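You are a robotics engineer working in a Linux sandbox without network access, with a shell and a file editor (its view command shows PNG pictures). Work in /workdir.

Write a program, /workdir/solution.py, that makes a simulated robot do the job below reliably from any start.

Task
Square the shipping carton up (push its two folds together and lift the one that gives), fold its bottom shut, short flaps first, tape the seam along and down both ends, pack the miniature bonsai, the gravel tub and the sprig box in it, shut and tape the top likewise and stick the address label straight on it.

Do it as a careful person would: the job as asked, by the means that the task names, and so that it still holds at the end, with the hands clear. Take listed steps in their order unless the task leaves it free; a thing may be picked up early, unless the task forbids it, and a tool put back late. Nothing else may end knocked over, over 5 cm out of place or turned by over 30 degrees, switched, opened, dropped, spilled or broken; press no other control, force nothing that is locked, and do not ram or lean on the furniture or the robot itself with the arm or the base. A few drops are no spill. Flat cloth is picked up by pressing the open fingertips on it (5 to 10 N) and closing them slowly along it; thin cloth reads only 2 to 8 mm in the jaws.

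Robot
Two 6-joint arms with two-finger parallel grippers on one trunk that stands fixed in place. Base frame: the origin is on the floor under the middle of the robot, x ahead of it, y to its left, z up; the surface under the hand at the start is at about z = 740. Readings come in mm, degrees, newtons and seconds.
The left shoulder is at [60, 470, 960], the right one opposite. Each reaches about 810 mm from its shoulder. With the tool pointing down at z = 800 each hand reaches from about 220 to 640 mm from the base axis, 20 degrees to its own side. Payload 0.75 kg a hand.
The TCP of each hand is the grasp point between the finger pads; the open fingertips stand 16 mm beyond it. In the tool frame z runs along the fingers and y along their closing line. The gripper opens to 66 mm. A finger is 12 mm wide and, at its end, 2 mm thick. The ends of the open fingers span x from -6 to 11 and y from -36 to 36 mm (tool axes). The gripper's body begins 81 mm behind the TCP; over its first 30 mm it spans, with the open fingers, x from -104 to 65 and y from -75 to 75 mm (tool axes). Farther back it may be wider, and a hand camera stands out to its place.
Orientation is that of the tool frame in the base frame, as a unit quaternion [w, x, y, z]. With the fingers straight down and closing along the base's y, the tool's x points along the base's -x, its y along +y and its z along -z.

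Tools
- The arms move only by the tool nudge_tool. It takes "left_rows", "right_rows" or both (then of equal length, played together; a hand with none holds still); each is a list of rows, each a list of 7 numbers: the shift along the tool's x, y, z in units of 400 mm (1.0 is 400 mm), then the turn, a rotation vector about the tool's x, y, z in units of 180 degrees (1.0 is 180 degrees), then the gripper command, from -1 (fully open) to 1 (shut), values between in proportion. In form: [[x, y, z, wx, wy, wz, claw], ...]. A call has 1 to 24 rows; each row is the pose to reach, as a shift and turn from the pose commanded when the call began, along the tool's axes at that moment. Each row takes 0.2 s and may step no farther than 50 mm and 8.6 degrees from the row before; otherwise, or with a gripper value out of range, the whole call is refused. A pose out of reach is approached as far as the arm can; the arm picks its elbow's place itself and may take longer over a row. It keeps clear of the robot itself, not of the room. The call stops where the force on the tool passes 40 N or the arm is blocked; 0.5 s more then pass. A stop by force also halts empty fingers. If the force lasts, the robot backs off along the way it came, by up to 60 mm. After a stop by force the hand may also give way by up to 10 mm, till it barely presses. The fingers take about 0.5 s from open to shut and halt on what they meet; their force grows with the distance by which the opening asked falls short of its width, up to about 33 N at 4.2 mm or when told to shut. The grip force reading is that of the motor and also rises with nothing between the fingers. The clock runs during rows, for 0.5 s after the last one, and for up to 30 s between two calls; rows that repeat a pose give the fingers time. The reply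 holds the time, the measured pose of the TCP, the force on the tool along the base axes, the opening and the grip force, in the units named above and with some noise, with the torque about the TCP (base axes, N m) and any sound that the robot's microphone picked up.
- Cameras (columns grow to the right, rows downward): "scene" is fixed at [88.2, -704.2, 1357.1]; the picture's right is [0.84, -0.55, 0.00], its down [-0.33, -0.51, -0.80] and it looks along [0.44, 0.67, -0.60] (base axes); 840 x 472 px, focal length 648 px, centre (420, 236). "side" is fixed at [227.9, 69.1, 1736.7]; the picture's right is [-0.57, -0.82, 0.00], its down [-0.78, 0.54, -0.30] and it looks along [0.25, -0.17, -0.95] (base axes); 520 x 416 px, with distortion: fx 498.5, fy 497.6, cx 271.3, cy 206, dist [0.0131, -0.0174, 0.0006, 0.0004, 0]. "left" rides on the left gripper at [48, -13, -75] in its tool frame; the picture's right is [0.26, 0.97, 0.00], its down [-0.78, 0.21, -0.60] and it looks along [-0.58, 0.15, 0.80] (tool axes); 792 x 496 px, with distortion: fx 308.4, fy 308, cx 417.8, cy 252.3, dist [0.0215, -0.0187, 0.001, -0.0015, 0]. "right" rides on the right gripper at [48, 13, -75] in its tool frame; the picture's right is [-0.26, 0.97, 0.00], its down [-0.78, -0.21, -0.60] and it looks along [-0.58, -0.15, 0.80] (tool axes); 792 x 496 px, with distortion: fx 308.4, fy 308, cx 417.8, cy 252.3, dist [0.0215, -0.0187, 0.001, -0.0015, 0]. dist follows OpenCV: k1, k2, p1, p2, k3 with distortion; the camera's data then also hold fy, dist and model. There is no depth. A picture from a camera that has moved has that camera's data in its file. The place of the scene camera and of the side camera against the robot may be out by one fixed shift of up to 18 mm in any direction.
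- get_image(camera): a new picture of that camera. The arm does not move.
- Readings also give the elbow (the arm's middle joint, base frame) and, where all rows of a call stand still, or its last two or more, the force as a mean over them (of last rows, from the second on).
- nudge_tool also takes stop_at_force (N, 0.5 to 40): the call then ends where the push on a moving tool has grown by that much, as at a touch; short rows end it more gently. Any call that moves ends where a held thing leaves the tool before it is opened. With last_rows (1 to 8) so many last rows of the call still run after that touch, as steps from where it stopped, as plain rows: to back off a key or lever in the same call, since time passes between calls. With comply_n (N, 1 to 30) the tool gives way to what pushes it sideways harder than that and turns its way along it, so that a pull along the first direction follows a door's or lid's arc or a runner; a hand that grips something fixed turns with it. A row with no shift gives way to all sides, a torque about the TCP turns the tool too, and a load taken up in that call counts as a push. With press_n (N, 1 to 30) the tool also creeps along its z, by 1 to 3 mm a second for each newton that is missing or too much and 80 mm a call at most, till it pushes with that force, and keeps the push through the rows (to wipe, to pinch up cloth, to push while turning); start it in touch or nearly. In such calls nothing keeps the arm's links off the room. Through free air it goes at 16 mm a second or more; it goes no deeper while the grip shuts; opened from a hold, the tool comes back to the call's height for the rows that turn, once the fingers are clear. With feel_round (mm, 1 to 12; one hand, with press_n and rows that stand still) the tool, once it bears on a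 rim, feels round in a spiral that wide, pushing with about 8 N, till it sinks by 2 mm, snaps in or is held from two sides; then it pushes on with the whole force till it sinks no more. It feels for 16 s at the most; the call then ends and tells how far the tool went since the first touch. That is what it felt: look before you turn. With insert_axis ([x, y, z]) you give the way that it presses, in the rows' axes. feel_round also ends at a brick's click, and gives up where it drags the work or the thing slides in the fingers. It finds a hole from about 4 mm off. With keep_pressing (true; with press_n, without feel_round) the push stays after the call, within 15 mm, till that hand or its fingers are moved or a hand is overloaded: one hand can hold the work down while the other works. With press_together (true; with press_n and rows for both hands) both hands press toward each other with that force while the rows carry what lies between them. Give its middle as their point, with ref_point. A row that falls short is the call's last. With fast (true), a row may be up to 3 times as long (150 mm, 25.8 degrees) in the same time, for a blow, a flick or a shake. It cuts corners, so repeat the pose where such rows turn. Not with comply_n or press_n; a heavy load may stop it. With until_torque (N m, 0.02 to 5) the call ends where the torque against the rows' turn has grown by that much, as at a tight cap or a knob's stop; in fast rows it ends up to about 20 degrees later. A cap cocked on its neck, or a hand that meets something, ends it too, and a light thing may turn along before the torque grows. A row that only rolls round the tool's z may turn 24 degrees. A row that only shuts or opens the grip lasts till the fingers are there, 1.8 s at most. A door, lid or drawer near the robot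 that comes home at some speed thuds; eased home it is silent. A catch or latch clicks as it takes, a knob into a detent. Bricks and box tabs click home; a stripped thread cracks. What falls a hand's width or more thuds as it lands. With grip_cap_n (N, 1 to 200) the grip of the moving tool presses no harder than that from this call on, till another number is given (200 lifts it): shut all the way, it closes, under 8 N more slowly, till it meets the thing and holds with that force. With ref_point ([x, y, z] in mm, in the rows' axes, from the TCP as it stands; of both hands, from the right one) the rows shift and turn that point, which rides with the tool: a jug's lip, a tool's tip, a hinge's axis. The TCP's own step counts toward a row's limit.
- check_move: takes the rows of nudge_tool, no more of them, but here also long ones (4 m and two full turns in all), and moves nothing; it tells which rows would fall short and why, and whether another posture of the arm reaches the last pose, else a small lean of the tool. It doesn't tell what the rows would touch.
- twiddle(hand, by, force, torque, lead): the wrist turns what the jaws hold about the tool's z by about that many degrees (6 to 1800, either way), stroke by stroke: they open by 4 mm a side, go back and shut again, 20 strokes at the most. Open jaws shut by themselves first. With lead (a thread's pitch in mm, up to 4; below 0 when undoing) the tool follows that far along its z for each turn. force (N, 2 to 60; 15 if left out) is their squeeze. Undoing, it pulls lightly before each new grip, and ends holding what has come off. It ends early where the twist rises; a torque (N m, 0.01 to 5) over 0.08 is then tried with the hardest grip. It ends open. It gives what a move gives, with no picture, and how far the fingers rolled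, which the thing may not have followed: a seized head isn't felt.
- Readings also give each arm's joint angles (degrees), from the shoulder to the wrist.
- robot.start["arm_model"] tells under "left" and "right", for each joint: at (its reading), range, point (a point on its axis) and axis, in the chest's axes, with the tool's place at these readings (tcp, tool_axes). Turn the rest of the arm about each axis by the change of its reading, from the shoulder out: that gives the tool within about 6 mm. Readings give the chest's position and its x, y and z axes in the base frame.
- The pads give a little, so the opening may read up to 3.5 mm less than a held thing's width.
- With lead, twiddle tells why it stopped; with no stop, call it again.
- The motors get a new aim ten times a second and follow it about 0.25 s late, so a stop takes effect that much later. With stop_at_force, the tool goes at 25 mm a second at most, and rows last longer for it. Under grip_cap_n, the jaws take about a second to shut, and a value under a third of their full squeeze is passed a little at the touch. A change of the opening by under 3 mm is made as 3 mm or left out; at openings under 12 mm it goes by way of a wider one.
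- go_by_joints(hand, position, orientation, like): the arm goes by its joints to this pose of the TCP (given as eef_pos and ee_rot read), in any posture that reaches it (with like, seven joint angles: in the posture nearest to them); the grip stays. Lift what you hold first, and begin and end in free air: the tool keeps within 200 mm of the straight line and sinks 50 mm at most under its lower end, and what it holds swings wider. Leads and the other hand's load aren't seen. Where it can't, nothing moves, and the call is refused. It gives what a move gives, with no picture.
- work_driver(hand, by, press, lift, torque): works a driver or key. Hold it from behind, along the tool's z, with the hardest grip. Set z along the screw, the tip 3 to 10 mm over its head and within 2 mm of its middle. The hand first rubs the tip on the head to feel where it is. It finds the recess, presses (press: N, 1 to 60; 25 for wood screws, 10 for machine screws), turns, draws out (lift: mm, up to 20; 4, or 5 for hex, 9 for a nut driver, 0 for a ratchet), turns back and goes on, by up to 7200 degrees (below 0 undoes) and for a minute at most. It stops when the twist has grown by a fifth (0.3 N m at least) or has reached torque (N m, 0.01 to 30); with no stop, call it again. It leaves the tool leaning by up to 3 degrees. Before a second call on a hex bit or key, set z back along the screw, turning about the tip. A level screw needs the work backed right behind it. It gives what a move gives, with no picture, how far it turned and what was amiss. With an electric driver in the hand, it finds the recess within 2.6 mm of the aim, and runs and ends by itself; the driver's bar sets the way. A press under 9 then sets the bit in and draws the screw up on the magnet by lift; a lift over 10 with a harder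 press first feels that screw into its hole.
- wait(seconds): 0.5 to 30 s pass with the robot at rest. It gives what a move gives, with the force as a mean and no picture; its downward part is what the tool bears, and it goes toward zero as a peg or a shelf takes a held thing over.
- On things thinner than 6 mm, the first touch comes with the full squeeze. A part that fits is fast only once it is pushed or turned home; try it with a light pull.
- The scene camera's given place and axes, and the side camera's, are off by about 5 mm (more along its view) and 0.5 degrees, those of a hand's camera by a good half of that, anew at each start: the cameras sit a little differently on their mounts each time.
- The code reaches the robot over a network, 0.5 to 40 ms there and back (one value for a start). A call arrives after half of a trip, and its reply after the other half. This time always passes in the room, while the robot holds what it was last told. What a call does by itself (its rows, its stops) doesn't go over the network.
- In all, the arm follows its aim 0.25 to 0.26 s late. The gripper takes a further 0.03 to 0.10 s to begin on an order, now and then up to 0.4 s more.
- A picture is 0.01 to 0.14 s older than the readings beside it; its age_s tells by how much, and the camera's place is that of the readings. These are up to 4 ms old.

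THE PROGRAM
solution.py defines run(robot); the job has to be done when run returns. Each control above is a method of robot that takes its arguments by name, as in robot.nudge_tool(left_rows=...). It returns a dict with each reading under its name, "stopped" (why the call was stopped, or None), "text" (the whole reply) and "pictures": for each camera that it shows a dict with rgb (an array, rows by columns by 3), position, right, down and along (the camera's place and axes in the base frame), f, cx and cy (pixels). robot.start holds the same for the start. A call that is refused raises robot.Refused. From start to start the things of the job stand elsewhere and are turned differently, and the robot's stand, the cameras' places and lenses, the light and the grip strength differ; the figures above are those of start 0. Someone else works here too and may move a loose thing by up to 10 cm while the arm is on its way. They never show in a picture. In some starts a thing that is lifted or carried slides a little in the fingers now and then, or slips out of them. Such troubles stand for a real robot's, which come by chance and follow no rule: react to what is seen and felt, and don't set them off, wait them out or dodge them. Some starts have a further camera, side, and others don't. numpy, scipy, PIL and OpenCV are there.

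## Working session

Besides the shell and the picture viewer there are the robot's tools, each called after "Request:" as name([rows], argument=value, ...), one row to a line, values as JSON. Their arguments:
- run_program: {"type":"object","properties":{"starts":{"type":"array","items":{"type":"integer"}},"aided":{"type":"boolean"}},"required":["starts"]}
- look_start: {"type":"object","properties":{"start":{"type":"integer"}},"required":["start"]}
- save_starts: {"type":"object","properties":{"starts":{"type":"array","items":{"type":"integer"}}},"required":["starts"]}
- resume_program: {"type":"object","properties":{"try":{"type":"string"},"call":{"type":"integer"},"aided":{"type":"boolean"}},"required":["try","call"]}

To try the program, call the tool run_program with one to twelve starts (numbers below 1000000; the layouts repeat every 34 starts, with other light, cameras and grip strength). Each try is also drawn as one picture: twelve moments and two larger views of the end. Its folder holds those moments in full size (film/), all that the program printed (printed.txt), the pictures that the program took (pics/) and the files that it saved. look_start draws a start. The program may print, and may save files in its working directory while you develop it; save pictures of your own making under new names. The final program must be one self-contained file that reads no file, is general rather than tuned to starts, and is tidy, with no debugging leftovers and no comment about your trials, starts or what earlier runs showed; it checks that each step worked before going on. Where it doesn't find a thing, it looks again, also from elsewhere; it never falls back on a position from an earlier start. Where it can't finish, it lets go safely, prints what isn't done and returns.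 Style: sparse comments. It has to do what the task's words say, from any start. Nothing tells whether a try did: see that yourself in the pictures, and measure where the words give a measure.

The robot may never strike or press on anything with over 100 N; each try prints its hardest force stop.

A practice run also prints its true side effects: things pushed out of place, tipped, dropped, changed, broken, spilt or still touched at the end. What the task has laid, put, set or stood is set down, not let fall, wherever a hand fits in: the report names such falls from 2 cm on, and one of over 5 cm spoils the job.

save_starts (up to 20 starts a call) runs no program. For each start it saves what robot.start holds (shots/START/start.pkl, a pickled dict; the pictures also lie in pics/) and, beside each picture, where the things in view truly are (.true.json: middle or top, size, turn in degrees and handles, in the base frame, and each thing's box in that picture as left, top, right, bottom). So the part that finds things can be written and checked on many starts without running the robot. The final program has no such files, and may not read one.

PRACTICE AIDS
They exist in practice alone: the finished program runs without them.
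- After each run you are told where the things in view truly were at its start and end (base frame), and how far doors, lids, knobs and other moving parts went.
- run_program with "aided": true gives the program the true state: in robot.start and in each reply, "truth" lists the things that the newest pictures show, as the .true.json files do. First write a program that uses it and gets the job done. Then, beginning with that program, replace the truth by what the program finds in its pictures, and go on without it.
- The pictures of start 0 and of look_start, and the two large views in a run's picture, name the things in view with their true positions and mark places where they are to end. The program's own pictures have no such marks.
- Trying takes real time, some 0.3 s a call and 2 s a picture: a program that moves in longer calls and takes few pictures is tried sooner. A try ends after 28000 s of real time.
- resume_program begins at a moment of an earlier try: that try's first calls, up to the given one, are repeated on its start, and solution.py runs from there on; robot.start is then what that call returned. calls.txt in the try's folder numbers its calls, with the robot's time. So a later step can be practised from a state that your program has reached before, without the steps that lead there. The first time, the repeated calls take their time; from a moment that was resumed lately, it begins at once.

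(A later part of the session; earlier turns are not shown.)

```bash
cd /workdir && cat bf && ./bf && wc solution.py && grep -n "DBG\|truth\|print(" solution.py | head -30; grep -n "#" solution.py | head -80; sed -n 1,60p solution.py
```

```text
#!/usr/bin/env python3
# bf [out]   builds the final solution: no debug hooks, one statement a line, wrapped at 120 columns
import ast,glob,io,os,re,sys,textwrap,tokenize,keyword
os.chdir('/workdir'); W=120
raw=''.join(open(x).read() for x in sorted(glob.glob('src/[a-y]_*.py')))
raw=re.sub(r'^#: (.*)$',lambda m:f'SECTION({m[1]!r})',raw,flags=re.M)
def is_dbg(n): return isinstance(n,ast.Call) and isinstance(n.func,ast.Name) and n.func.id.startswith('DBG')
class Strip(ast.NodeTransformer):
    def visit_Expr(s,n): return None if is_dbg(n.value) else n
    def visit_If(s,n):
        if is_dbg(n.test): return None
        s.generic_visit(n); return n if n.body else None
tree=Strip().visit(ast.parse(raw))
def tokens(s):
    out=[]; depth=0; start=None
    for t in tokenize.generate_tokens(io.StringIO('('+s+')').readline):
        a,b=t.start[1]-1,t.end[1]-1
        if t.type==tokenize.FSTRING_START: depth+=1; start=a if depth==1 else start
        elif t.type==tokenize.FSTRING_END:
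            depth-=1
            if not depth: out.append((s[start:b],start,b))
        elif not depth and t.string.strip(): out.append((t.string,a,b))
    return out[1:-1]
def pairs(T):
    st=[]; out=[]
    for i,t in enumerate(T):
        if t[0] in('(','[','{'): st.append(i)
        elif t[0] in(')',']','}'): j=st.pop(); out.append((j,i,len(st)))
    return out
def dump(s):
    for pre,post in(('',''),('',' pass'),('if 0: pass\n',' pass'),('try: pass\n',' pass')):
        try: return ast.dump(ast.parse(pre+s+post))
        except SyntaxError: pass
def unparen(s):
    want=dump(s)
    if want is None: return s
    again=True
    while again:
        again=False; T=tokens(s)
        for i,j,d in pairs(T):
            if T[i][0]!='(': continue
            inner=T[i+1:j]; top=[t[0] for t in level0(inner)]
            if ',' in top and(d or T[0][0] not in('return',) and not is_multi_assign(s) or inner[-1][0]==','): continue
            if 'and' in top and 'or' in(T[i-1][0],*(t[0] for t in T[j+1:j+2])): continue
            t=s[:T[i][1]]+s[T[i][2]:T[j][1]]+s[T[j][2]:]
            if dump(t)==want: s=t; again=True; break
    return s
def is_multi_assign(s):
    try: n=ast.parse(s).body[0]
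    except SyntaxError: return False
    return isinstance(n,ast.Assign) and isinstance(n.targets[0],ast.Tuple)
def level0(T):
    d=0
    for i,t in enumerate(T):
        if t[0] in(')',']','}'): d-=1
        elif t[0] in('(','[','{'): d+=1
        elif not d: yield(*t,i)
def cuts(s):
    """Best places to cut a bracket's body: (positions, kind)."""
    T=tokens(s); found={}; lam=tgt=False; comp=False
    for w,a,b,i in level0(T):
        binary=i and(T[i-1][0] in(')',']','}') or re.match(r'[\w\'"]',T[i-1][0]) and not keyword.iskeyword(T[i-1][0]) or T[i-1][0] in('None','True','False'))
        if w=='lambda': lam=True
        elif w==':' and lam: lam=False
        elif w=='for': tgt=comp=True; found.setdefault(9,[]).append(a)
        elif w=='in' and tgt: tgt=False
        elif w=='if' and comp: found.setdefault(9,[]).append(a)
        elif w==',' and not lam and not tgt and b<len(s): found.setdefault(8,[]).append(b)
        elif w in('if','else'): found.setdefault(7,[]).append(a)
        elif w=='or': found.setdefault(6,[]).append(a)
        elif w=='and': found.setdefault(5,[]).append(a)
        elif w in('<','>','<=','>=','==','!='): found.setdefault(4,[]).append(a)
        elif w in('&','|'): found.setdefault(3,[]).append(a)
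        elif w in('+','-') and binary: found.setdefault(2,[]).append(a)
        elif w in('*','/','@') and binary: found.setdefault(1,[]).append(a)
    found={k:[a for a in v if a] for k,v in found.items() if any(v)}
    return (found[max(found)],max(found)) if found else([],0)
def body(s,ind):
    if ind+len(s)<=W: return [' '*ind+s]
    at,kind=cuts(s); options=[]
    if at:
        pieces=[s[a:b].strip() for a,b in zip([0]+at,at+[len(s)])]
        if kind==8 and max(map(len,pieces))<32 or kind<=2:
            packed=[pieces[0]]
            for p in pieces[1:]:
                if ind+len(packed[-1])+1+len(p)<=W: packed[-1]+=' '+p
                else: packed.append(p)
            pieces=packed
        options.append([l for p in pieces for l in(bracket(p,ind) if len(pieces)==1 else body(p,ind))])
        if kind>=5 or len(options[0])==len(pieces): return options[0]
    options.append(bracket(s,ind))
    return min(options,key=badness)
def badness(lines): return len(lines)+50*sum(len(l)>W for l in lines)
def bracket(s,ind):
    T=tokens(s); options=[]
    for i,j,d in pairs(T):
        if d or j==i+1: continue
        head,inner,tail=s[:T[i][2]],s[T[i][2]:T[j][1]],s[T[j][1]:]
        if len(inner)<20: continue
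        lines=[' '*ind+head,*body(inner,ind+4),*([' '*ind+tail] if ind+len(tail)<=W else bracket(tail[1:],ind)[:0] or [' '*ind+tail])]
        options.append((badness(lines)-len(inner)/1000,lines))
    return min(options)[1] if options else [' '*ind+s]
def statement(s,ind):
    s=unparen(s)
    if ind+len(s)<=W: return [' '*ind+s]
    T=tokens(s); top=list(level0(T)); options=[bracket(s,ind)]; end=len(s)-s.endswith(':'); start=None
    if T[0][0] in('return','if','elif','while'): start=T[0][2]
    elif T[0][0]=='for': start=next(t[2] for t in top if t[0]=='in')
    elif T[0][0] not in('def','class','with'): start=max((t[2] for t in top if t[0] in('=','+=','-=','*=','&=')),default=None)
    if start and cuts(s[start:end].strip())[0]:
        lines=[' '*ind+s[:start]+' (',*body(s[start:end].strip(),ind+4),' '*ind+')'+s[end:]]
        options.insert(0 if cuts(s[start:end].strip())[1]>=4 else 1,lines)
    return min(options,key=badness)
def is_doc(n): return isinstance(n,ast.Expr) and isinstance(n.value,ast.Constant) and isinstance(n.value.value,str)
def is_section(n): return isinstance(n,ast.Expr) and isinstance(n.value,ast.Call) and getattr(n.value.func,'id','')=='SECTION'
DEFS=(ast.FunctionDef,ast.ClassDef); U=ast.unparse
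def block(nodes,ind):
    out=[]; prev=None
    for n in nodes:
        imp=lambda x:isinstance(x,(ast.Import,ast.ImportFrom))
        if prev is None: gap=0
        elif is_section(prev): gap=2 if isinstance(n,DEFS) else 1
        elif isinstance(n,DEFS) or isinstance(prev,DEFS) or is_section(n): gap=1 if ind else 2
        elif not ind and(is_doc(prev) or imp(prev) and n.lineno>prev.end_lineno+1): gap=1
        else: gap=int(is_doc(prev) and isinstance(n,ast.Assign) and ind==4 and n.col_offset==4 and n.targets[0].__class__ is ast.Tuple and U(n.targets[0]).isupper())
        out+=['']*gap+node(n,ind); prev=n
    return out
def node(n,ind):
    pad=' '*ind; sub=lambda b:block(b,ind+4)
    if is_section(n): return ['# '+n.value.args[0].value]
    if is_doc(n):
        text=n.value.value
        if ind+len(text)+6<=W: return [f'{pad}"""{text}"""']
        return textwrap.wrap('"""'+text,W,initial_indent=pad,subsequent_indent=pad)+[pad+'"""']
    if isinstance(n,ast.FunctionDef): return [pad+'@'+U(d) for d in n.decorator_list]+statement(f'def {n.name}({U(n.args)}):',ind)+sub(n.body)
    if isinstance(n,ast.ClassDef): return [pad+f'class {n.name}'+(f'({", ".join(map(U,n.bases))})' if n.bases else '')+':']+sub(n.body)
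    if isinstance(n,ast.If):
        out=statement(f'if {U(n.test)}:',ind)+sub(n.body)
        while len(n.orelse)==1 and isinstance(n.orelse[0],ast.If) and n.orelse[0].col_offset==n.col_offset: n=n.orelse[0]; out+=statement(f'elif {U(n.test)}:',ind)+sub(n.body)
        return out+([pad+'else:']+sub(n.orelse) if n.orelse else [])
    if isinstance(n,(ast.For,ast.While,ast.With)):
        import copy; m=copy.copy(n); m.body=[ast.Pass()]; m.orelse=[]
        return statement(U(m).split('\n')[0],ind)+sub(n.body)+([pad+'else:']+sub(n.orelse) if getattr(n,'orelse',0) else [])
    if isinstance(n,ast.Try):
        out=[pad+'try:']+sub(n.body)
        for h in n.handlers: out+=[pad+'except '+U(h.type)+(f' as {h.name}' if h.name else '')+':']+sub(h.body)
        return out+([pad+'else:']+sub(n.orelse) if n.orelse else [])+([pad+'finally:']+sub(n.finalbody) if n.finalbody else [])
    return statement(U(n),ind)
text='\n'.join(block(tree.body,0))+'\n'
tree.body=[n for n in tree.body if not is_section(n)]; new=ast.parse(text)
def flat(t):
    for n in ast.walk(t):
        if is_doc(n): n.value.value=' '.join(n.value.value.split())
    return ast.dump(t)
assert flat(new)==flat(tree),'formatting changed the program'
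assert not re.search(r'DBG|TRUE\(|MISS\(|INSIDE|truth|\bopen\(',text)
loads=[n.id for n in ast.walk(new) if isinstance(n,ast.Name) and isinstance(n.ctx,ast.Load)]+[n.attr for n in ast.walk(new) if isinstance(n,ast.Attribute) and isinstance(n.ctx,ast.Load)]
for n in ast.walk(new):
    if isinstance(n,DEFS) and n.name not in loads and not n.name.startswith('__') and n.name!='run': print('unused',n.name)
    if isinstance(n,ast.alias) and(n.asname or n.name) not in loads: print('unused import',n.name)
    if isinstance(n,ast.Attribute) and isinstance(n.ctx,ast.Store) and n.attr not in loads: print('unused attribute',n.attr)
    if isinstance(n,(ast.FunctionDef,ast.Module)):
        used={m.id for m in ast.walk(n) if isinstance(m,ast.Name) and isinstance(m.ctx,ast.Load)}
        for name in {m.id for m in ast.walk(n) if isinstance(m,ast.Name) and isinstance(m.ctx,ast.Store)}-used-{'_'}: print('unused in',getattr(n,'name','module'),name)
        for a in n.args.args if hasattr(n,'args') else():
            if a.arg not in used|{'_','self'}: print('unused argument',n.name,a.arg)
for k,l in enumerate(text.split('\n')):
    if len(l)>W: print('long',k+1,len(l),l.strip()[:60])
open(sys.argv[1] if sys.argv[1:] else 'solution.py','w').write(text); print(text.count('\n'),'lines',len(text),'bytes')
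unused in module FLAP
unused in module TOP
unused in module BOARD
3594 lines 138426 bytes
  3594  17734 138426 solution.py
3588:                print(f'Trouble in the step "{name}": {trouble}')
3592:            print('Not done:', ', '.join(name for name, _ in STEPS[number:-1]))
3594:    print('The carton is packed, taped and labelled.')
31:# Geometry and kinematics
251:# Moving the soft arms
600:# Seeing
1081:# Finding things
1553:# Choosing where and how to work
1707:# Making room
2039:# Folding the flaps
2288:# Squaring the carton up
2612:# Taping
3054:# Turning the carton over
3152:# Packing
3312:# Labelling
3451:# The job
"""Builds, packs, tapes and labels a shipping carton with two arms. Millimetres, degrees and newtons throughout."""

import re
from contextlib import suppress
from copy import copy
from functools import partial
from itertools import product, takewhile

import cv2
import numpy as np
from scipy.spatial.transform import Rotation

HANDS = ('left', 'right')
SIDE = {'left': -1, 'right': 1}
OTHER = {'left': 'right', 'right': 'left'}
TABLE = 740.0
UP = np.array([0, 0, 1.0])
Q_LOW = np.array([-175, -104, 2, -175, -105, -175.0])
Q_HIGH = np.array([175, 70, 155, 175, 126, 175.0])
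STIFFNESS = np.array([72, 160, 136, 100, 60, 20.0])
FLANGE_TO_TOOL = np.array([[0, 0, 1.0], [0, 1, 0], [-1, 0, 0]])
WRIST = 199.6
TIP = 16.0
norm = np.linalg.norm


class Trouble(Exception):
    """A step did not go as planned."""


# Geometry and kinematics


def sin(deg):
    return np.sin(np.radians(deg))


def cos(deg):
    return np.cos(np.radians(deg))


def rx(deg):
    c, s = cos(deg), sin(deg)
    return np.array([[1, 0, 0], [0, c, -s], [0, s, c]])


def ry(deg):
    c, s = cos(deg), sin(deg)
    return np.array([[c, 0, s], [0, 1, 0], [-s, 0, c]])


def rz(deg):
    c, s = cos(deg), sin(deg)
    return np.array([[c, -s, 0], [s, c, 0], [0, 0, 1]])


def spin(vector):
    return Rotation.from_rotvec(vector, degrees=True).as_matrix()
```

```bash
cd /workdir && grep -n "BOARD\|FLAP\b\|\bTOP\b" solution.py | head; sed -n 3451,3594p solution.py; cp solution.py bak/final_0450.py
```

```text
941:    BOARD, FLAP, TOP = 3.5, 76.3, 57.2
967:        return np.array([self.x, self.y, TABLE + (self.TOP if self.closed_below else 131.5)])
981:        return self.mid + sign * (middle + out * self.BOARD / 2), sign * out, along, length, hinge
996:                    middle - along * length / 2 - out * self.BOARD / 2 - UP * hinge,
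999:                    out * self.BOARD
1003:                way, thick = up * cos(angle) - out * sin(angle), (out * cos(angle) + up * sin(angle)) * self.BOARD
1005:                    slab(middle + up * hinge - along * width / 2 - thick / 2, along * width, way * self.FLAP, thick)
1010:                75 * cos(self.shear), 0, self.BOARD + 75 * sin(self.shear)
1045:            tip = np.array([self.flap(flap, getattr(self, flap), self.FLAP, 0, along) for along in range(-63, 64, 7)])
2048:    return by_tip(carton.flap(hand, angle, carton.FLAP) + R[:, 2] * 21 + upward * 11.2 + UP * up, R)
# The job


def taping_place(rig):
    carrying = (
        [cage_move(hand, start=rig.carton) for hand in HANDS] if rig.carton.front > 70 else [carry_move(rig.carton)]
    )
    later = LABEL_MOVES if rig.carton.closed_below else [cage_move(hand, goal=UPRIGHT) for hand in HANDS]
    return station(
        rig,
        [*carrying, HOLD_MOVE, *STROKE_MOVES, *later],
        rig.carton.but(x=380, y=-175, head=-50, shear=90),
        range(345, 466, 15),
        range(-210, -104, 15),
        range(-65, -34, 5)
    )


def fold_flaps(rig):
    """Folds the short flaps in, then the long ones, and brings the carton to where it is taped."""
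    if rig.carton.back < BENT:
        if not rig.carton.closed_below and abs(rig.carton.shear - 90) > 8:
            square(rig)
        within_reach(rig, FLAP_MOVES, packing_place if rig.carton.closed_below else shear_bench)
        fold_short_flaps(rig)
        crease(rig, 'back')
        rig['right'].hold(None)
        rig.withdraw(right=UP * 60 + rig.carton.d * 25)
        rest(rig, 'right')
        expect(rig, rig.carton.but(right=85))
        track(rig)
    if rig.carton.front < BENT:
        crease(rig, 'front', taping_place(rig))


def tape(rig):
    fold_flaps(rig)
    within_reach(rig, (HOLD_MOVE, *STROKE_MOVES), taping_place)
    hold_shut(rig)
    if not can_make(rig, STROKE_MOVES, least=-7):
        raise Trouble('the carton has slid out of reach')
    take_gun(rig)
    lay_tape(rig)


def finish(rig):
    for hand in HANDS:
        rest(rig, hand)


def let_go(rig):
    """Frees the hands from the carton, draws them clear and puts back what they hold."""
    top = max(
        origin[2] + (centres + halves)[:, 2].max()
        for name, (origin, _, centres, halves) in rig.things.items()
        if name != 'leaflet'
    )
    for hand, arm in rig.arms.items():
        arm.exert()
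        arm.goal = None
        if arm.held == 'carton':
            arm.hold(None)
    for hand in HANDS:
        with suppress(Trouble):
            rig[hand].held or rig.grip([hand], max(rig[hand].gap, 46))
    for shift in (
        lambda arm: UP * 12 - arm.pose[1][:, 2] * 45 * (not arm.held),
        lambda arm: UP * np.clip(top + 70 - arm.pose[0][2], 0, 250)
    ):
        for hand, arm in rig.arms.items():
            with suppress(Trouble):
                rig.withdraw(**{hand: shift(arm)})
    for hand, arm in rig.arms.items():
        with suppress(Trouble):
            if KIND.get(arm.held) in ITEMS:
                put_back(rig, hand)
            if arm.held == 'tape gun':
                put_gun(rig)
            rest(rig, hand)


def recover(rig):
    """After a failed step: clears the hands, then looks at the carton and for whatever has slipped out."""
    let_go(rig)
    if any(KIND.get(arm.held) in ITEMS for arm in rig.arms.values()):
        raise Trouble('an item could not be put back')
    if rig.carton is None:
        return
    review(rig)
    rig.things = {name: thing for name, thing in rig.things.items() if KIND.get(name) not in rig.astray}
    for name in FIRST_SEEN:
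        if known_as(rig, name) or name in rig.packed or name in (KIND.get(arm.held) for arm in rig.arms.values()):
            continue
        if name in ITEMS and rig.carton.closed_below and is_packed(rig, name):
            rig.packed.append(name)
        else:
            find(rig, name)
    if 'tape gun' in rig.astray and not rig['right'].held:
        right_gun(rig)
        rest(rig, 'right')
    for name in set(items_out(rig)) & set(ROLLED):
        stand_item(rig, name)


STEPS = (
    ('find the things', survey),
    ('make room for the carton', make_room),
    ('open the carton', open_tube),
    ('stand it up', stand_up),
    ('square it', square),
    ('fold the bottom flaps', fold_flaps),
    ('tape the bottom', tape),
    ('put the tape gun back', put_gun),
    ('turn the carton over', turn_over),
    ('spread the top flaps', splay),
    ('pack the items', pack_all),
    ('fold the top flaps', fold_flaps),
    ('tape the top', tape),
    ('put the tape gun back again', put_gun),
    ('stick the label on', stick_label),
    ('move the hands clear', finish)
)
ATTEMPTS = 5


def run(robot):
    rig = Rig(robot)
    for number, (name, step) in enumerate(STEPS):
        for arm in rig.arms.values():
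            arm.margin = 0.0
        for attempt in range(ATTEMPTS):
            try:
                if attempt:
                    recover(rig)
                step(rig)
                break
            except Exception as trouble:
                print(f'Trouble in the step "{name}": {trouble}')
        else:
            with suppress(Exception):
                let_go(rig)
            print('Not done:', ', '.join(name for name, _ in STEPS[number:-1]))
            return
    print('The carton is packed, taped and labelled.')
```

Request:
run_program(starts=[185,187,188,189,190,191,193,194,195,198,199,201])

```text
start 185: the program ran to its end; ended at 1296 s after 1094 calls; force stops 0; side effects: none; picture: runs/124_start185/film.png
truly, at the start (base frame, mm): shipping carton middle [394.0, -117.0, 742.0], turned -85.0 degrees; miniature bonsai middle [432.0, 63.0, 783.0], turned 2.0 degrees; shipping carton inside top [345.0, -122.0, 818.0], turned -85.0 degrees; gravel tub middle [539.0, 153.0, 771.0], turned -123.0 degrees; sprig box middle [383.0, 191.0, 757.0], turned 101.0 degrees; address label middle [660.0, 99.0, 815.0], turned -98.0 degrees; shipping carton back bottom flap middle [314.0, -275.0, 751.0], turned to 0.0 degrees (shut 90.0, open 0.0); shipping carton front bottom flap middle [301.0, -125.0, 742.0], turned to 0.0 degrees (shut 90.0, open 0.0); shipping carton left bottom flap middle [301.0, -90.0, 748.0], turned to 0.0 degrees (shut 90.0, open 0.0); shipping carton back wall middle [407.0, -266.0, 751.0], turned to 178.0 degrees (shut 90.0, open 0.0); shipping carton left wall middle [391.0, -82.0, 748.0], turned to 2.0 degrees (shut 90.0, open 0.0); shipping carton right bottom flap middle [321.0, -309.0, 744.0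], turned to -0.0 degrees (shut 90.0, open 0.0); shipping carton right wall middle [410.0, -302.0, 744.0], turned to 2.0 degrees (shut 90.0, open 0.0); shipping carton left top flap middle [481.0, -74.0, 748.0], turned to 0.0 degrees (shut 90.0, open 0.0); shipping carton back top flap middle [501.0, -258.0, 751.0], turned to 0.0 degrees (shut 90.0, open 0.0); shipping carton front top flap middle [488.0, -109.0, 742.0], turned to 0.0 degrees (shut 90.0, open 0.0)
truly, at the end (base frame, mm): shipping carton middle [432.0, -109.0, 797.0], turned -48.0 degrees; miniature bonsai middle [386.0, -169.0, 788.0], turned 174.0 degrees; gravel tub middle [432.0, -222.0, 778.0], turned -54.0 degrees; sprig box middle [333.0, -117.0, 765.0], turned 131.0 degrees; address label middle [359.0, -177.0, 855.0], turned -138.0 degrees; shipping carton right top flap middle [424.0, -216.0, 849.0], turned to 90.0 degrees (shut 90.0, open 0.0); shipping carton back top flap middle [347.0, -188.0, 853.0], turned to 90.3 degrees (shut 90.0, open 0.0); shipping carton back wall middle [319.0, -214.0, 797.0], turned to 90.6 degrees (shut 90.0, open 0.0); shipping carton right wall middle [450.0, -245.0, 797.0], turned to 89.4 degrees (shut 90.0, open 0.0); shipping carton front top flap middle [403.0, -135.0, 853.0], turned to 90.2 degrees (shut 90.0, open 0.0); red tape gun middle [511.0, -506.0, 769.0], turned -2.0 degrees; shipping carton left top flap middle [326.0, -107.0, 849.0], turned to 90.0 degrees (shut 90.0, open 0.0); shipping carton back bottom flap middle [347.0, -188.0, 742.0], turned to 90.0 degrees (shut 90.0, open 0.0); shipping carton front bottom flap middle [403.0, -135.0, 742.0], turned to 90.0 degrees (shut 90.0, open 0.0); shipping carton left wall middle [300.0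, -79.0, 797.0], turned to 89.4 degrees (shut 90.0, open 0.0); shipping carton left bottom flap middle [326.0, -107.0, 745.0], turned to 89.7 degrees (shut 90.0, open 0.0)
truly, parts that move: shipping carton back bottom flap turns from 90 (shut) to 0 (open) degrees: 0 at the start, -5.4 to 90.3 on the way, 90 at the end; shipping carton front bottom flap turns from 90 (shut) to 0 (open) degrees: 0 at the start, -3.9 to 90.3 on the way, 90 at the end; shipping carton left bottom flap turns from 90 (shut) to 0 (open) degrees: 0 at the start, 0 to 140.9 on the way, 89.7 at the end; shipping carton back wall turns from 90 (shut) to 0 (open) degrees: 178 at the start, 45.8 to 178 on the way, 90.6 at the end; shipping carton left wall turns from 90 (shut) to 0 (open) degrees: 2 at the start, 2 to 134.2 on the way, 89.4 at the end; shipping carton right bottom flap turns from 90 (shut) to 0 (open) degrees: -0 at the start, -0.9 to 141.2 on the way, 89.7 at the end; shipping carton right wall turns from 90 (shut) to 0 (open) degrees: 2 at the start, 2 to 134.2 on the way, 89.4 at the end; shipping carton left top flap turns from 90 (shut) to 0 (open) degrees: 0 at the start, 0 to 140.7 on the way, 90 at the end
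Trouble in the step "make room for the carton": the gravel tub was missed
The carton is packed, taped and labelled.

start 187: the program ran to its end; ended at 1218 s after 1030 calls; force stops 0; side effects: none; picture: runs/124_start187/film.png
truly, at the start (base frame, mm): shipping carton middle [447.0, -139.0, 742.0], turned -84.0 degrees; miniature bonsai middle [419.0, 225.0, 783.0], turned -153.0 degrees; shipping carton inside top [398.0, -144.0, 818.0], turned -84.0 degrees; gravel tub middle [459.0, 75.0, 771.0], turned 81.0 degrees; sprig box middle [343.0, 60.0, 757.0], turned -38.0 degrees; address label middle [575.0, 217.0, 815.0], turned -86.0 degrees; shipping carton left bottom flap middle [354.0, -113.0, 748.0], turned to 0.0 degrees (shut 90.0, open 0.0); shipping carton front bottom flap middle [354.0, -148.0, 742.0], turned to 0.0 degrees (shut 90.0, open 0.0); shipping carton left wall middle [444.0, -104.0, 748.0], turned to 2.0 degrees (shut 90.0, open 0.0); shipping carton back bottom flap middle [369.0, -297.0, 751.0], turned to 0.0 degrees (shut 90.0, open 0.0); shipping carton back wall middle [462.0, -288.0, 751.0], turned to 178.0 degrees (shut 90.0, open 0.0); shipping carton right bottom flap middle [376.0, -332.0, 744.0], turned to -0.0 degrees (shut 90.0, open 0.0); shipping carton left top flap middle [533.0, -95.0, 748.0], turned to 0.0 degrees (shut 90.0, open 0.0); shipping carton front top flap middle [540.0, -129.0, 742.0], turned to 0.0 degrees (shut 90.0, open 0.0); label feeder middle [601.0, 219.0, 777.0], turned -86.0 degrees; shipping carton right wall middle [465.0, -323.0, 744.0], turned to 2.0 degrees (shut 90.0, open 0.0)
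truly, at the end (base frame, mm): miniature bonsai middle [387.0, -187.0, 788.0], turned 13.0 degrees; shipping carton inside top [376.0, -175.0, 748.0], turned -50.0 degrees; gravel tub middle [428.0, -235.0, 778.0], turned -175.0 degrees; sprig box middle [333.0, -128.0, 765.0], turned -52.0 degrees; address label middle [359.0, -186.0, 855.0], turned -140.0 degrees; shipping carton right top flap middle [423.0, -232.0, 849.0], turned to 90.0 degrees (shut 90.0, open 0.0); shipping carton back top flap middle [347.0, -201.0, 853.0], turned to 90.3 degrees (shut 90.0, open 0.0); shipping carton back wall middle [317.0, -225.0, 797.0], turned to 90.7 degrees (shut 90.0, open 0.0); shipping carton right wall middle [447.0, -261.0, 797.0], turned to 89.3 degrees (shut 90.0, open 0.0); shipping carton front top flap middle [405.0, -150.0, 853.0], turned to 90.2 degrees (shut 90.0, open 0.0); red tape gun middle [484.0, -545.0, 769.0], turned -11.0 degrees; shipping carton left top flap middle [329.0, -118.0, 849.0], turned to 90.0 degrees (shut 90.0, open 0.0); shipping carton back bottom flap middle [347.0, -201.0, 742.0], turned to 90.0 degrees (shut 90.0, open 0.0); shipping carton front bottom flap middle [405.0, -150.0, 742.0], turned to 90.0 degrees (shut 90.0, open 0.0); shipping carton left wall middle [304.0, -89.0, 797.0], turned to 89.3 degrees (shut 90.0, open 0.0); shipping carton left bottom flap middle [329.0, -118.0, 745.0], turned to 89.7 degrees (shut 90.0, open 0.0)
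truly, parts that move: shipping carton left bottom flap turns from 90 (shut) to 0 (open) degrees: 0 at the start, 0 to 141.2 on the way, 89.7 at the end; shipping carton front bottom flap turns from 90 (shut) to 0 (open) degrees: 0 at the start, -3.2 to 90.3 on the way, 90 at the end; shipping carton left wall turns from 90 (shut) to 0 (open) degrees: 2 at the start, 2 to 135 on the way, 89.3 at the end; shipping carton back bottom flap turns from 90 (shut) to 0 (open) degrees: 0 at the start, -6.1 to 90.3 on the way, 90 at the end; shipping carton back wall turns from 90 (shut) to 0 (open) degrees: 178 at the start, 45 to 178 on the way, 90.7 at the end; shipping carton right bottom flap turns from 90 (shut) to 0 (open) degrees: -0 at the start, -0.1 to 140.9 on the way, 89.7 at the end; shipping carton left top flap turns from 90 (shut) to 0 (open) degrees: 0 at the start, 0 to 141.2 on the way, 90 at the end; shipping carton front top flap turns from 90 (shut) to 0 (open) degrees: 0 at the start, -44.5 to 90.3 on the way, 90.2 at the end
The carton is packed, taped and labelled.

start 188: the program ran to its end; ended at 1315 s after 1048 calls; force stops 0; side effects: none; picture: runs/124_start188/film.png
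truly, at the start (base frame, mm): shipping carton middle [408.0, -123.0, 742.0], turned -68.0 degrees; miniature bonsai middle [354.0, 69.0, 783.0], turned -130.0 degrees; shipping carton inside top [362.0, -141.0, 818.0], turned -68.0 degrees; gravel tub middle [439.0, 98.0, 771.0], turned 11.0 degrees; sprig box middle [338.0, 218.0, 757.0], turned -15.0 degrees; address label middle [605.0, 147.0, 815.0], turned -89.0 degrees; shipping carton left bottom flap middle [312.0, -124.0, 748.0], turned to 0.0 degrees (shut 90.0, open 0.0); shipping carton front bottom flap middle [321.0, -158.0, 742.0], turned to 0.0 degrees (shut 90.0, open 0.0); shipping carton left wall middle [395.0, -90.0, 748.0], turned to 2.0 degrees (shut 90.0, open 0.0); shipping carton back bottom flap middle [376.0, -297.0, 751.0], turned to 0.0 degrees (shut 90.0, open 0.0); shipping carton left top flap middle [479.0, -57.0, 748.0], turned to 0.0 degrees (shut 90.0, open 0.0); shipping carton back wall middle [463.0, -262.0, 751.0], turned to 178.0 degrees (shut 90.0, open 0.0); shipping carton front top flap middle [495.0, -88.0, 742.0], turned to 0.0 degrees (shut 90.0, open 0.0); shipping carton right bottom flap middle [393.0, -328.0, 744.0], turned to -0.0 degrees (shut 90.0, open 0.0); shipping carton right wall middle [477.0, -295.0, 744.0], turned to 2.0 degrees (shut 90.0, open 0.0); shipping carton back top flap middle [551.0, -228.0, 751.0], turned to 0.0 degrees (shut 90.0, open 0.0)
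truly, at the end (base frame, mm): shipping carton middle [432.0, -120.0, 797.0], turned -47.0 degrees; miniature bonsai middle [386.0, -180.0, 788.0], turned 51.0 degrees; gravel tub middle [433.0, -232.0, 778.0], turned -174.0 degrees; sprig box middle [330.0, -129.0, 765.0], turned 131.0 degrees; address label middle [361.0, -187.0, 855.0], turned -137.0 degrees; shipping carton right top flap middle [426.0, -227.0, 849.0], turned to 90.0 degrees (shut 90.0, open 0.0); shipping carton back top flap middle [349.0, -200.0, 853.0], turned to 90.3 degrees (shut 90.0, open 0.0); shipping carton back wall middle [321.0, -226.0, 797.0], turned to 90.6 degrees (shut 90.0, open 0.0); shipping carton right wall middle [453.0, -255.0, 797.0], turned to 89.4 degrees (shut 90.0, open 0.0); shipping carton front top flap middle [404.0, -146.0, 853.0], turned to 90.2 degrees (shut 90.0, open 0.0); red tape gun middle [510.0, -482.0, 769.0], turned 12.0 degrees; shipping carton left top flap middle [326.0, -119.0, 849.0], turned to 90.0 degrees (shut 90.0, open 0.0); shipping carton back bottom flap middle [349.0, -200.0, 742.0], turned to 90.0 degrees (shut 90.0, open 0.0); shipping carton left wall middle [300.0, -91.0, 797.0], turned to 89.4 degrees (shut 90.0, open 0.0); shipping carton left bottom flap middle [326.0, -119.0, 745.0], turned to 89.7 degrees (shut 90.0, open 0.0)
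truly, parts that move: shipping carton left bottom flap turns from 90 (shut) to 0 (open) degrees: 0 at the start, -0.2 to 141.4 on the way, 89.7 at the end; shipping carton front bottom flap turns from 90 (shut) to 0 (open) degrees: 0 at the start, -3.7 to 90.3 on the way, 90 at the end; shipping carton left wall turns from 90 (shut) to 0 (open) degrees: 2 at the start, 2 to 134.7 on the way, 89.4 at the end; shipping carton back bottom flap turns from 90 (shut) to 0 (open) degrees: 0 at the start, -4.6 to 90.3 on the way, 90 at the end; shipping carton left top flap turns from 90 (shut) to 0 (open) degrees: 0 at the start, 0 to 141.5 on the way, 90 at the end; shipping carton back wall turns from 90 (shut) to 0 (open) degrees: 178 at the start, 45.3 to 178 on the way, 90.6 at the end; shipping carton front top flap turns from 90 (shut) to 0 (open) degrees: 0 at the start, -44.8 to 90.3 on the way, 90.2 at the end; shipping carton right bottom flap turns from 90 (shut) to 0 (open) degrees: -0 at the start, -1.3 to 141.1 on the way, 89.7 at the end
Trouble in the step "put the tape gun back": stopped in row 8 (right hand): the held thing left the tool; the commanded pose is now the measured one
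The carton is packed, taped and labelled.

start 189: the program ran to its end; ended at 1094 s after 783 calls; force stops 0; side effects: none; picture: runs/124_start189/film.png
truly, at the start (base frame, mm): shipping carton middle [380.0, -149.0, 742.0], turned -91.0 degrees; miniature bonsai middle [410.0, 76.0, 783.0], turned 73.0 degrees; shipping carton inside top [330.0, -148.0, 818.0], turned -91.0 degrees; gravel tub middle [343.0, 211.0, 771.0], turned -37.0 degrees; sprig box middle [312.0, 47.0, 757.0], turned -175.0 degrees; address label middle [599.0, 128.0, 815.0], turned -83.0 degrees; shipping carton left bottom flap middle [290.0, -113.0, 748.0], turned to 0.0 degrees (shut 90.0, open 0.0); shipping carton front bottom flap middle [286.0, -148.0, 742.0], turned to 0.0 degrees (shut 90.0, open 0.0); shipping carton left wall middle [380.0, -113.0, 748.0], turned to 2.0 degrees (shut 90.0, open 0.0); shipping carton back bottom flap middle [284.0, -297.0, 751.0], turned to 0.0 degrees (shut 90.0, open 0.0); shipping carton back wall middle [378.0, -298.0, 751.0], turned to 178.0 degrees (shut 90.0, open 0.0); shipping carton left top flap middle [470.0, -114.0, 748.0], turned to 0.0 degrees (shut 90.0, open 0.0); shipping carton front top flap middle [473.0, -149.0, 742.0], turned to 0.0 degrees (shut 90.0, open 0.0); shipping carton right bottom flap middle [288.0, -333.0, 744.0], turned to -0.0 degrees (shut 90.0, open 0.0); shipping carton right wall middle [378.0, -334.0, 744.0], turned to 2.0 degrees (shut 90.0, open 0.0); label feeder middle [625.0, 131.0, 777.0], turned -83.0 degrees
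truly, at the end (base frame, mm): shipping carton middle [419.0, 45.0, 797.0], turned -100.0 degrees; miniature bonsai middle [620.0, 312.0, 783.0], turned 100.0 degrees; shipping carton inside top [344.0, 58.0, 748.0], turned -100.0 degrees; gravel tub middle [332.0, -20.0, 778.0], turned 83.0 degrees; sprig box middle [356.0, 116.0, 765.0], turned 81.0 degrees; address label middle [599.0, 128.0, 815.0], turned -83.0 degrees; shipping carton left top flap middle [363.0, 166.0, 887.0], turned to 1.0 degrees (shut 90.0, open 0.0); red tape gun middle [442.0, -496.0, 769.0], turned 8.0 degrees; shipping carton left wall middle [363.0, 167.0, 797.0], turned to 88.5 degrees (shut 90.0, open 0.0); shipping carton back top flap middle [254.0, 70.0, 889.0], turned to -20.6 degrees (shut 90.0, open 0.0); shipping carton right top flap middle [324.0, -54.0, 887.0], turned to -0.2 degrees (shut 90.0, open 0.0); shipping carton left bottom flap middle [357.0, 129.0, 746.0], turned to 89.9 degrees (shut 90.0, open 0.0); shipping carton front top flap middle [433.0, 42.0, 889.0], turned to -20.9 degrees (shut 90.0, open 0.0); shipping carton back wall middle [267.0, 68.0, 797.0], turned to 91.5 degrees (shut 90.0, open 0.0); shipping carton right wall middle [324.0, -54.0, 797.0], turned to 88.5 degrees (shut 90.0, open 0.0)
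truly, parts that move: shipping carton left bottom flap turns from 90 (shut) to 0 (open) degrees: 0 at the start, 0 to 141 on the way, 89.9 at the end; shipping carton front bottom flap turns from 90 (shut) to 0 (open) degrees: 0 at the start, -1.5 to 90.3 on the way, 90.2 at the end; shipping carton left wall turns from 90 (shut) to 0 (open) degrees: 2 at the start, 2 to 135 on the way, 88.5 at the end; shipping carton back bottom flap turns from 90 (shut) to 0 (open) degrees: 0 at the start, -6.8 to 90.3 on the way, 90.2 at the end; shipping carton back wall turns from 90 (shut) to 0 (open) degrees: 178 at the start, 45 to 178 on the way, 91.5 at the end; shipping carton left top flap turns from 90 (shut) to 0 (open) degrees: 0 at the start, 0 to 4.9 on the way, 1 at the end; shipping carton front top flap turns from 90 (shut) to 0 (open) degrees: 0 at the start, -45.3 to 3.3 on the way, -20.9 at the end; shipping carton right bottom flap turns from 90 (shut) to 0 (open) degrees: -0 at the start, -1.7 to 123.2 on the way, 89.9 at the end
Trouble in the step "pack the items": the left hand cannot reach [621. 309. 954.]
Trouble in the step "pack the items": there is no room for the carton
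Trouble in the step "pack the items": there is no room for the carton
Trouble in the step "pack the items": there is no room for the carton
Trouble in the step "pack the items": there is no room for the carton
Not done: pack the items, fold the top flaps, tape the top, put the tape gun back again, stick the label on

start 190: the program ran to its end; ended at 1217 s after 1004 calls; force stops 0; side effects: none; picture: runs/124_start190/film.png
truly, at the start (base frame, mm): shipping carton middle [399.0, -115.0, 742.0], turned -92.0 degrees; miniature bonsai middle [368.0, 59.0, 783.0], turned 160.0 degrees; shipping carton inside top [349.0, -113.0, 818.0], turned -92.0 degrees; gravel tub middle [308.0, 211.0, 771.0], turned 143.0 degrees; sprig box middle [483.0, 255.0, 757.0], turned 20.0 degrees; address label middle [588.0, 173.0, 815.0], turned -88.0 degrees; shipping carton left bottom flap middle [310.0, -77.0, 748.0], turned to 0.0 degrees (shut 90.0, open 0.0); shipping carton front bottom flap middle [305.0, -112.0, 742.0], turned to 0.0 degrees (shut 90.0, open 0.0); shipping carton left wall middle [400.0, -80.0, 748.0], turned to 2.0 degrees (shut 90.0, open 0.0); shipping carton back bottom flap middle [301.0, -262.0, 751.0], turned to 0.0 degrees (shut 90.0, open 0.0); shipping carton left top flap middle [490.0, -83.0, 748.0], turned to 0.0 degrees (shut 90.0, open 0.0); shipping carton back wall middle [394.0, -265.0, 751.0], turned to 178.0 degrees (shut 90.0, open 0.0); shipping carton front top flap middle [493.0, -118.0, 742.0], turned to 0.0 degrees (shut 90.0, open 0.0); shipping carton back top flap middle [488.0, -268.0, 751.0], turned to 0.0 degrees (shut 90.0, open 0.0); leaflet middle [701.0, -170.0, 873.0], turned -94.0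 degrees; label feeder middle [614.0, 174.0, 777.0], turned -88.0 degrees
truly, at the end (base frame, mm): shipping carton middle [436.0, -119.0, 797.0], turned -49.0 degrees; miniature bonsai middle [387.0, -177.0, 788.0], turned -6.0 degrees; shipping carton inside top [378.0, -169.0, 748.0], turned -49.0 degrees; gravel tub middle [432.0, -228.0, 778.0], turned -94.0 degrees; sprig box middle [337.0, -126.0, 765.0], turned -51.0 degrees; address label middle [363.0, -183.0, 855.0], turned -139.0 degrees; shipping carton right top flap middle [426.0, -225.0, 849.0], turned to 89.9 degrees (shut 90.0, open 0.0); shipping carton back top flap middle [349.0, -195.0, 853.0], turned to 90.2 degrees (shut 90.0, open 0.0); shipping carton back wall middle [320.0, -220.0, 797.0], turned to 90.7 degrees (shut 90.0, open 0.0); shipping carton right wall middle [451.0, -254.0, 797.0], turned to 89.3 degrees (shut 90.0, open 0.0); red tape gun middle [450.0, -546.0, 769.0], turned 18.0 degrees; shipping carton front top flap middle [407.0, -144.0, 853.0], turned to 90.2 degrees (shut 90.0, open 0.0); shipping carton left top flap middle [330.0, -114.0, 849.0], turned to 89.9 degrees (shut 90.0, open 0.0); shipping carton back bottom flap middle [349.0, -195.0, 742.0], turned to 90.0 degrees (shut 90.0, open 0.0); shipping carton front bottom flap middle [407.0, -144.0, 742.0], turned to 90.0 degrees (shut 90.0, open 0.0); shipping carton left wall middle [305.0, -85.0, 797.0], turned to 89.3 degrees (shut 90.0, open 0.0)
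truly, parts that move: shipping carton left bottom flap turns from 90 (shut) to 0 (open) degrees: 0 at the start, 0 to 141.1 on the way, 89.7 at the end; shipping carton front bottom flap turns from 90 (shut) to 0 (open) degrees: 0 at the start, -2.5 to 90.3 on the way, 90 at the end; shipping carton left wall turns from 90 (shut) to 0 (open) degrees: 2 at the start, 2 to 134.8 on the way, 89.3 at the end; shipping carton back bottom flap turns from 90 (shut) to 0 (open) degrees: 0 at the start, -3.5 to 90.3 on the way, 90 at the end; shipping carton left top flap turns from 90 (shut) to 0 (open) degrees: 0 at the start, -4.2 to 141.1 on the way, 89.9 at the end; shipping carton back wall turns from 90 (shut) to 0 (open) degrees: 178 at the start, 45.2 to 178 on the way, 90.7 at the end; shipping carton front top flap turns from 90 (shut) to 0 (open) degrees: 0 at the start, -44.7 to 90.3 on the way, 90.2 at the end; shipping carton back top flap turns from 90 (shut) to 0 (open) degrees: 0 at the start, -44.5 to 90.3 on the way, 90.2 at the end
The carton is packed, taped and labelled.

start 191: the program ran to its end; ended at 1282 s after 1065 calls; force stops 0; side effects: none; picture: runs/124_start191/film.png
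truly, at the start (base frame, mm): shipping carton middle [356.0, -76.0, 742.0], turned -74.0 degrees; miniature bonsai middle [344.0, 296.0, 783.0], turned 24.0 degrees; shipping carton inside top [308.0, -89.0, 818.0], turned -74.0 degrees; gravel tub middle [379.0, 194.0, 771.0], turned -120.0 degrees; sprig box middle [469.0, 278.0, 757.0], turned 100.0 degrees; address label middle [562.0, 233.0, 815.0], turned -82.0 degrees; shipping carton left wall middle [347.0, -42.0, 748.0], turned to 2.0 degrees (shut 90.0, open 0.0); shipping carton left bottom flap middle [260.0, -67.0, 748.0], turned to 0.0 degrees (shut 90.0, open 0.0); shipping carton front bottom flap middle [266.0, -101.0, 742.0], turned to 0.0 degrees (shut 90.0, open 0.0); shipping carton left top flap middle [433.0, -17.0, 748.0], turned to 0.0 degrees (shut 90.0, open 0.0); shipping carton front top flap middle [446.0, -50.0, 742.0], turned to 0.0 degrees (shut 90.0, open 0.0); shipping carton back wall middle [397.0, -220.0, 751.0], turned to 178.0 degrees (shut 90.0, open 0.0); shipping carton back bottom flap middle [307.0, -246.0, 751.0], turned to 0.0 degrees (shut 90.0, open 0.0); shipping carton back top flap middle [487.0, -194.0, 751.0], turned to 0.0 degrees (shut 90.0, open 0.0); shipping carton right wall middle [407.0, -254.0, 744.0], turned to 2.0 degrees (shut 90.0, open 0.0); shipping carton right bottom flap middle [320.0, -278.0, 744.0], turned to -0.0 degrees (shut 90.0, open 0.0)
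truly, at the end (base frame, mm): miniature bonsai middle [387.0, -174.0, 788.0], turned -157.0 degrees; gravel tub middle [433.0, -224.0, 778.0], turned 59.0 degrees; sprig box middle [336.0, -125.0, 765.0], turned 130.0 degrees; address label middle [360.0, -180.0, 855.0], turned -139.0 degrees; shipping carton right top flap middle [425.0, -222.0, 849.0], turned to 90.0 degrees (shut 90.0, open 0.0); shipping carton back top flap middle [348.0, -193.0, 853.0], turned to 90.3 degrees (shut 90.0, open 0.0); red tape gun middle [439.0, -488.0, 769.0], turned 10.0 degrees; shipping carton back wall middle [319.0, -218.0, 797.0], turned to 90.4 degrees (shut 90.0, open 0.0); shipping carton right wall middle [451.0, -251.0, 797.0], turned to 89.6 degrees (shut 90.0, open 0.0); shipping carton front top flap middle [405.0, -141.0, 853.0], turned to 90.2 degrees (shut 90.0, open 0.0); shipping carton left top flap middle [328.0, -112.0, 849.0], turned to 90.0 degrees (shut 90.0, open 0.0); shipping carton back bottom flap middle [348.0, -193.0, 742.0], turned to 90.0 degrees (shut 90.0, open 0.0); label feeder middle [588.0, 236.0, 777.0], turned -82.0 degrees; shipping carton front bottom flap middle [405.0, -141.0, 742.0], turned to 90.0 degrees (shut 90.0, open 0.0); shipping carton left wall middle [302.0, -83.0, 797.0], turned to 89.6 degrees (shut 90.0, open 0.0); shipping carton left bottom flap middle [328.0, -112.0, 745.0], turned to 89.7 degrees (shut 90.0, open 0.0)
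truly, parts that move: shipping carton left wall turns from 90 (shut) to 0 (open) degrees: 2 at the start, 2 to 135 on the way, 89.6 at the end; shipping carton left bottom flap turns from 90 (shut) to 0 (open) degrees: 0 at the start, 0 to 140.9 on the way, 89.7 at the end; shipping carton front bottom flap turns from 90 (shut) to 0 (open) degrees: 0 at the start, -5.3 to 90.3 on the way, 90 at the end; shipping carton left top flap turns from 90 (shut) to 0 (open) degrees: 0 at the start, 0 to 140.9 on the way, 90 at the end; shipping carton front top flap turns from 90 (shut) to 0 (open) degrees: 0 at the start, -45.2 to 90.3 on the way, 90.2 at the end; shipping carton back wall turns from 90 (shut) to 0 (open) degrees: 178 at the start, 45 to 178 on the way, 90.4 at the end; shipping carton back bottom flap turns from 90 (shut) to 0 (open) degrees: 0 at the start, -5.3 to 90.3 on the way, 90 at the end; shipping carton back top flap turns from 90 (shut) to 0 (open) degrees: 0 at the start, -44.9 to 90.3 on the way, 90.3 at the end
Trouble in the step "make room for the carton": stopped in row 3 (left hand): the held thing left the tool; the commanded pose is now the measured one
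The carton is packed, taped and labelled.

start 193: the program ran to its end; ended at 1286 s after 1095 calls; force stops 0; side effects: none; picture: runs/124_start193/film.png
truly, at the start (base frame, mm): shipping carton middle [471.0, -132.0, 742.0], turned -77.0 degrees; miniature bonsai middle [326.0, 75.0, 783.0], turned -23.0 degrees; shipping carton inside top [423.0, -143.0, 818.0], turned -77.0 degrees; gravel tub middle [458.0, 290.0, 771.0], turned 137.0 degrees; sprig box middle [354.0, 254.0, 757.0], turned -112.0 degrees; address label middle [598.0, 164.0, 815.0], turned -89.0 degrees; shipping carton left bottom flap middle [376.0, -117.0, 748.0], turned to 0.0 degrees (shut 90.0, open 0.0); shipping carton front bottom flap middle [380.0, -153.0, 742.0], turned to 0.0 degrees (shut 90.0, open 0.0); shipping carton left wall middle [463.0, -97.0, 748.0], turned to 2.0 degrees (shut 90.0, open 0.0); shipping carton back bottom flap middle [413.0, -299.0, 751.0], turned to 0.0 degrees (shut 90.0, open 0.0); shipping carton right bottom flap middle [425.0, -332.0, 744.0], turned to -0.0 degrees (shut 90.0, open 0.0); shipping carton back wall middle [505.0, -278.0, 751.0], turned to 178.0 degrees (shut 90.0, open 0.0); shipping carton left top flap middle [551.0, -77.0, 748.0], turned to 0.0 degrees (shut 90.0, open 0.0); shipping carton front top flap middle [563.0, -111.0, 742.0], turned to 0.0 degrees (shut 90.0, open 0.0); shipping carton right wall middle [512.0, -312.0, 744.0], turned to 2.0 degrees (shut 90.0, open 0.0); shipping carton back top flap middle [596.0, -257.0, 751.0], turned to 0.0 degrees (shut 90.0, open 0.0)
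truly, at the end (base frame, mm): miniature bonsai middle [388.0, -181.0, 788.0], turned 161.0 degrees; shipping carton inside top [377.0, -171.0, 748.0], turned -48.0 degrees; gravel tub middle [432.0, -226.0, 778.0], turned -71.0 degrees; sprig box middle [336.0, -128.0, 765.0], turned 130.0 degrees; address label middle [362.0, -185.0, 855.0], turned -138.0 degrees; shipping carton right top flap middle [427.0, -227.0, 849.0], turned to 90.0 degrees (shut 90.0, open 0.0); shipping carton back top flap middle [349.0, -198.0, 853.0], turned to 90.3 degrees (shut 90.0, open 0.0); shipping carton back wall middle [321.0, -224.0, 797.0], turned to 90.5 degrees (shut 90.0, open 0.0); shipping carton right wall middle [453.0, -255.0, 797.0], turned to 89.5 degrees (shut 90.0, open 0.0); red tape gun middle [497.0, -493.0, 769.0], turned -1.0 degrees; shipping carton front top flap middle [406.0, -145.0, 853.0], turned to 90.2 degrees (shut 90.0, open 0.0); shipping carton left top flap middle [328.0, -117.0, 849.0], turned to 90.0 degrees (shut 90.0, open 0.0); shipping carton back bottom flap middle [349.0, -198.0, 742.0], turned to 90.0 degrees (shut 90.0, open 0.0); shipping carton front bottom flap middle [406.0, -145.0, 742.0], turned to 90.0 degrees (shut 90.0, open 0.0); shipping carton left wall middle [302.0, -89.0, 797.0], turned to 89.5 degrees (shut 90.0, open 0.0); shipping carton left bottom flap middle [328.0, -117.0, 745.0], turned to 89.7 degrees (shut 90.0, open 0.0)
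truly, parts that move: shipping carton left bottom flap turns from 90 (shut) to 0 (open) degrees: 0 at the start, 0 to 141.1 on the way, 89.7 at the end; shipping carton front bottom flap turns from 90 (shut) to 0 (open) degrees: 0 at the start, -4.2 to 90.3 on the way, 90 at the end; shipping carton left wall turns from 90 (shut) to 0 (open) degrees: 2 at the start, 2 to 133.5 on the way, 89.5 at the end; shipping carton back bottom flap turns from 90 (shut) to 0 (open) degrees: 0 at the start, -5.1 to 90.3 on the way, 90 at the end; shipping carton right bottom flap turns from 90 (shut) to 0 (open) degrees: -0 at the start, -2.6 to 141 on the way, 89.7 at the end; shipping carton back wall turns from 90 (shut) to 0 (open) degrees: 178 at the start, 46.5 to 178 on the way, 90.5 at the end; shipping carton left top flap turns from 90 (shut) to 0 (open) degrees: 0 at the start, 0 to 141.4 on the way, 90 at the end; shipping carton front top flap turns from 90 (shut) to 0 (open) degrees: 0 at the start, -44.8 to 90.3 on the way, 90.2 at the end
The carton is packed, taped and labelled.

start 194: the program ran to its end; ended at 1349 s after 1116 calls; force stops 0; side effects: none; picture: runs/124_start194/film.png
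truly, at the start (base frame, mm): shipping carton middle [405.0, -145.0, 742.0], turned -79.0 degrees; miniature bonsai middle [573.0, 261.0, 783.0], turned -52.0 degrees; shipping carton inside top [356.0, -154.0, 818.0], turned -79.0 degrees; gravel tub middle [466.0, 97.0, 771.0], turned -175.0 degrees; sprig box middle [371.0, 109.0, 757.0], turned 163.0 degrees; address label middle [585.0, 114.0, 815.0], turned -114.0 degrees; shipping carton left bottom flap middle [310.0, -127.0, 748.0], turned to 0.0 degrees (shut 90.0, open 0.0); shipping carton front bottom flap middle [313.0, -162.0, 742.0], turned to 0.0 degrees (shut 90.0, open 0.0); shipping carton left wall middle [399.0, -110.0, 748.0], turned to 2.0 degrees (shut 90.0, open 0.0); shipping carton left top flap middle [487.0, -94.0, 748.0], turned to 0.0 degrees (shut 90.0, open 0.0); shipping carton front top flap middle [497.0, -127.0, 742.0], turned to 0.0 degrees (shut 90.0, open 0.0); shipping carton back bottom flap middle [340.0, -309.0, 751.0], turned to 0.0 degrees (shut 90.0, open 0.0); shipping carton back wall middle [433.0, -292.0, 751.0], turned to 178.0 degrees (shut 90.0, open 0.0); shipping carton back top flap middle [525.0, -275.0, 751.0], turned to 0.0 degrees (shut 90.0, open 0.0); label feeder middle [608.0, 103.0, 777.0], turned -114.0 degrees
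truly, at the end (base frame, mm): shipping carton middle [434.0, -116.0, 797.0], turned -48.0 degrees; miniature bonsai middle [385.0, -175.0, 788.0], turned 105.0 degrees; shipping carton inside top [377.0, -167.0, 748.0], turned -48.0 degrees; gravel tub middle [432.0, -226.0, 778.0], turned -12.0 degrees; sprig box middle [336.0, -124.0, 765.0], turned 129.0 degrees; address label middle [362.0, -182.0, 855.0], turned -138.0 degrees; shipping carton right top flap middle [426.0, -223.0, 849.0], turned to 90.0 degrees (shut 90.0, open 0.0); shipping carton back top flap middle [349.0, -194.0, 853.0], turned to 90.3 degrees (shut 90.0, open 0.0); shipping carton back wall middle [320.0, -219.0, 797.0], turned to 90.5 degrees (shut 90.0, open 0.0); shipping carton right wall middle [452.0, -251.0, 797.0], turned to 89.5 degrees (shut 90.0, open 0.0); shipping carton front top flap middle [406.0, -141.0, 853.0], turned to 90.2 degrees (shut 90.0, open 0.0); red tape gun middle [516.0, -490.0, 769.0], turned -3.0 degrees; shipping carton left top flap middle [328.0, -113.0, 849.0], turned to 90.0 degrees (shut 90.0, open 0.0); shipping carton back bottom flap middle [349.0, -194.0, 742.0], turned to 90.0 degrees (shut 90.0, open 0.0); shipping carton front bottom flap middle [406.0, -141.0, 742.0], turned to 90.0 degrees (shut 90.0, open 0.0); shipping carton left wall middle [302.0, -84.0, 797.0], turned to 89.5 degrees (shut 90.0, open 0.0)
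truly, parts that move: shipping carton left bottom flap turns from 90 (shut) to 0 (open) degrees: 0 at the start, -0.3 to 141.3 on the way, 89.7 at the end; shipping carton front bottom flap turns from 90 (shut) to 0 (open) degrees: 0 at the start, -4 to 90.3 on the way, 90 at the end; shipping carton left wall turns from 90 (shut) to 0 (open) degrees: 2 at the start, 2 to 134 on the way, 89.5 at the end; shipping carton left top flap turns from 90 (shut) to 0 (open) degrees: 0 at the start, -3.3 to 141.2 on the way, 90 at the end; shipping carton front top flap turns from 90 (shut) to 0 (open) degrees: 0 at the start, -45.6 to 90.3 on the way, 90.2 at the end; shipping carton back bottom flap turns from 90 (shut) to 0 (open) degrees: 0 at the start, -4.4 to 90.3 on the way, 90 at the end; shipping carton back wall turns from 90 (shut) to 0 (open) degrees: 178 at the start, 46 to 178 on the way, 90.5 at the end; shipping carton back top flap turns from 90 (shut) to 0 (open) degrees: 0 at the start, -45.5 to 90.3 on the way, 90.3 at the end
Trouble in the step "tape the bottom": the carton has slid out of reach
The carton is packed, taped and labelled.

start 195: the program ran to its end; ended at 392 s after 249 calls; force stops 5, the hardest at 40 N; side effects: none; picture: runs/124_start195/film.png
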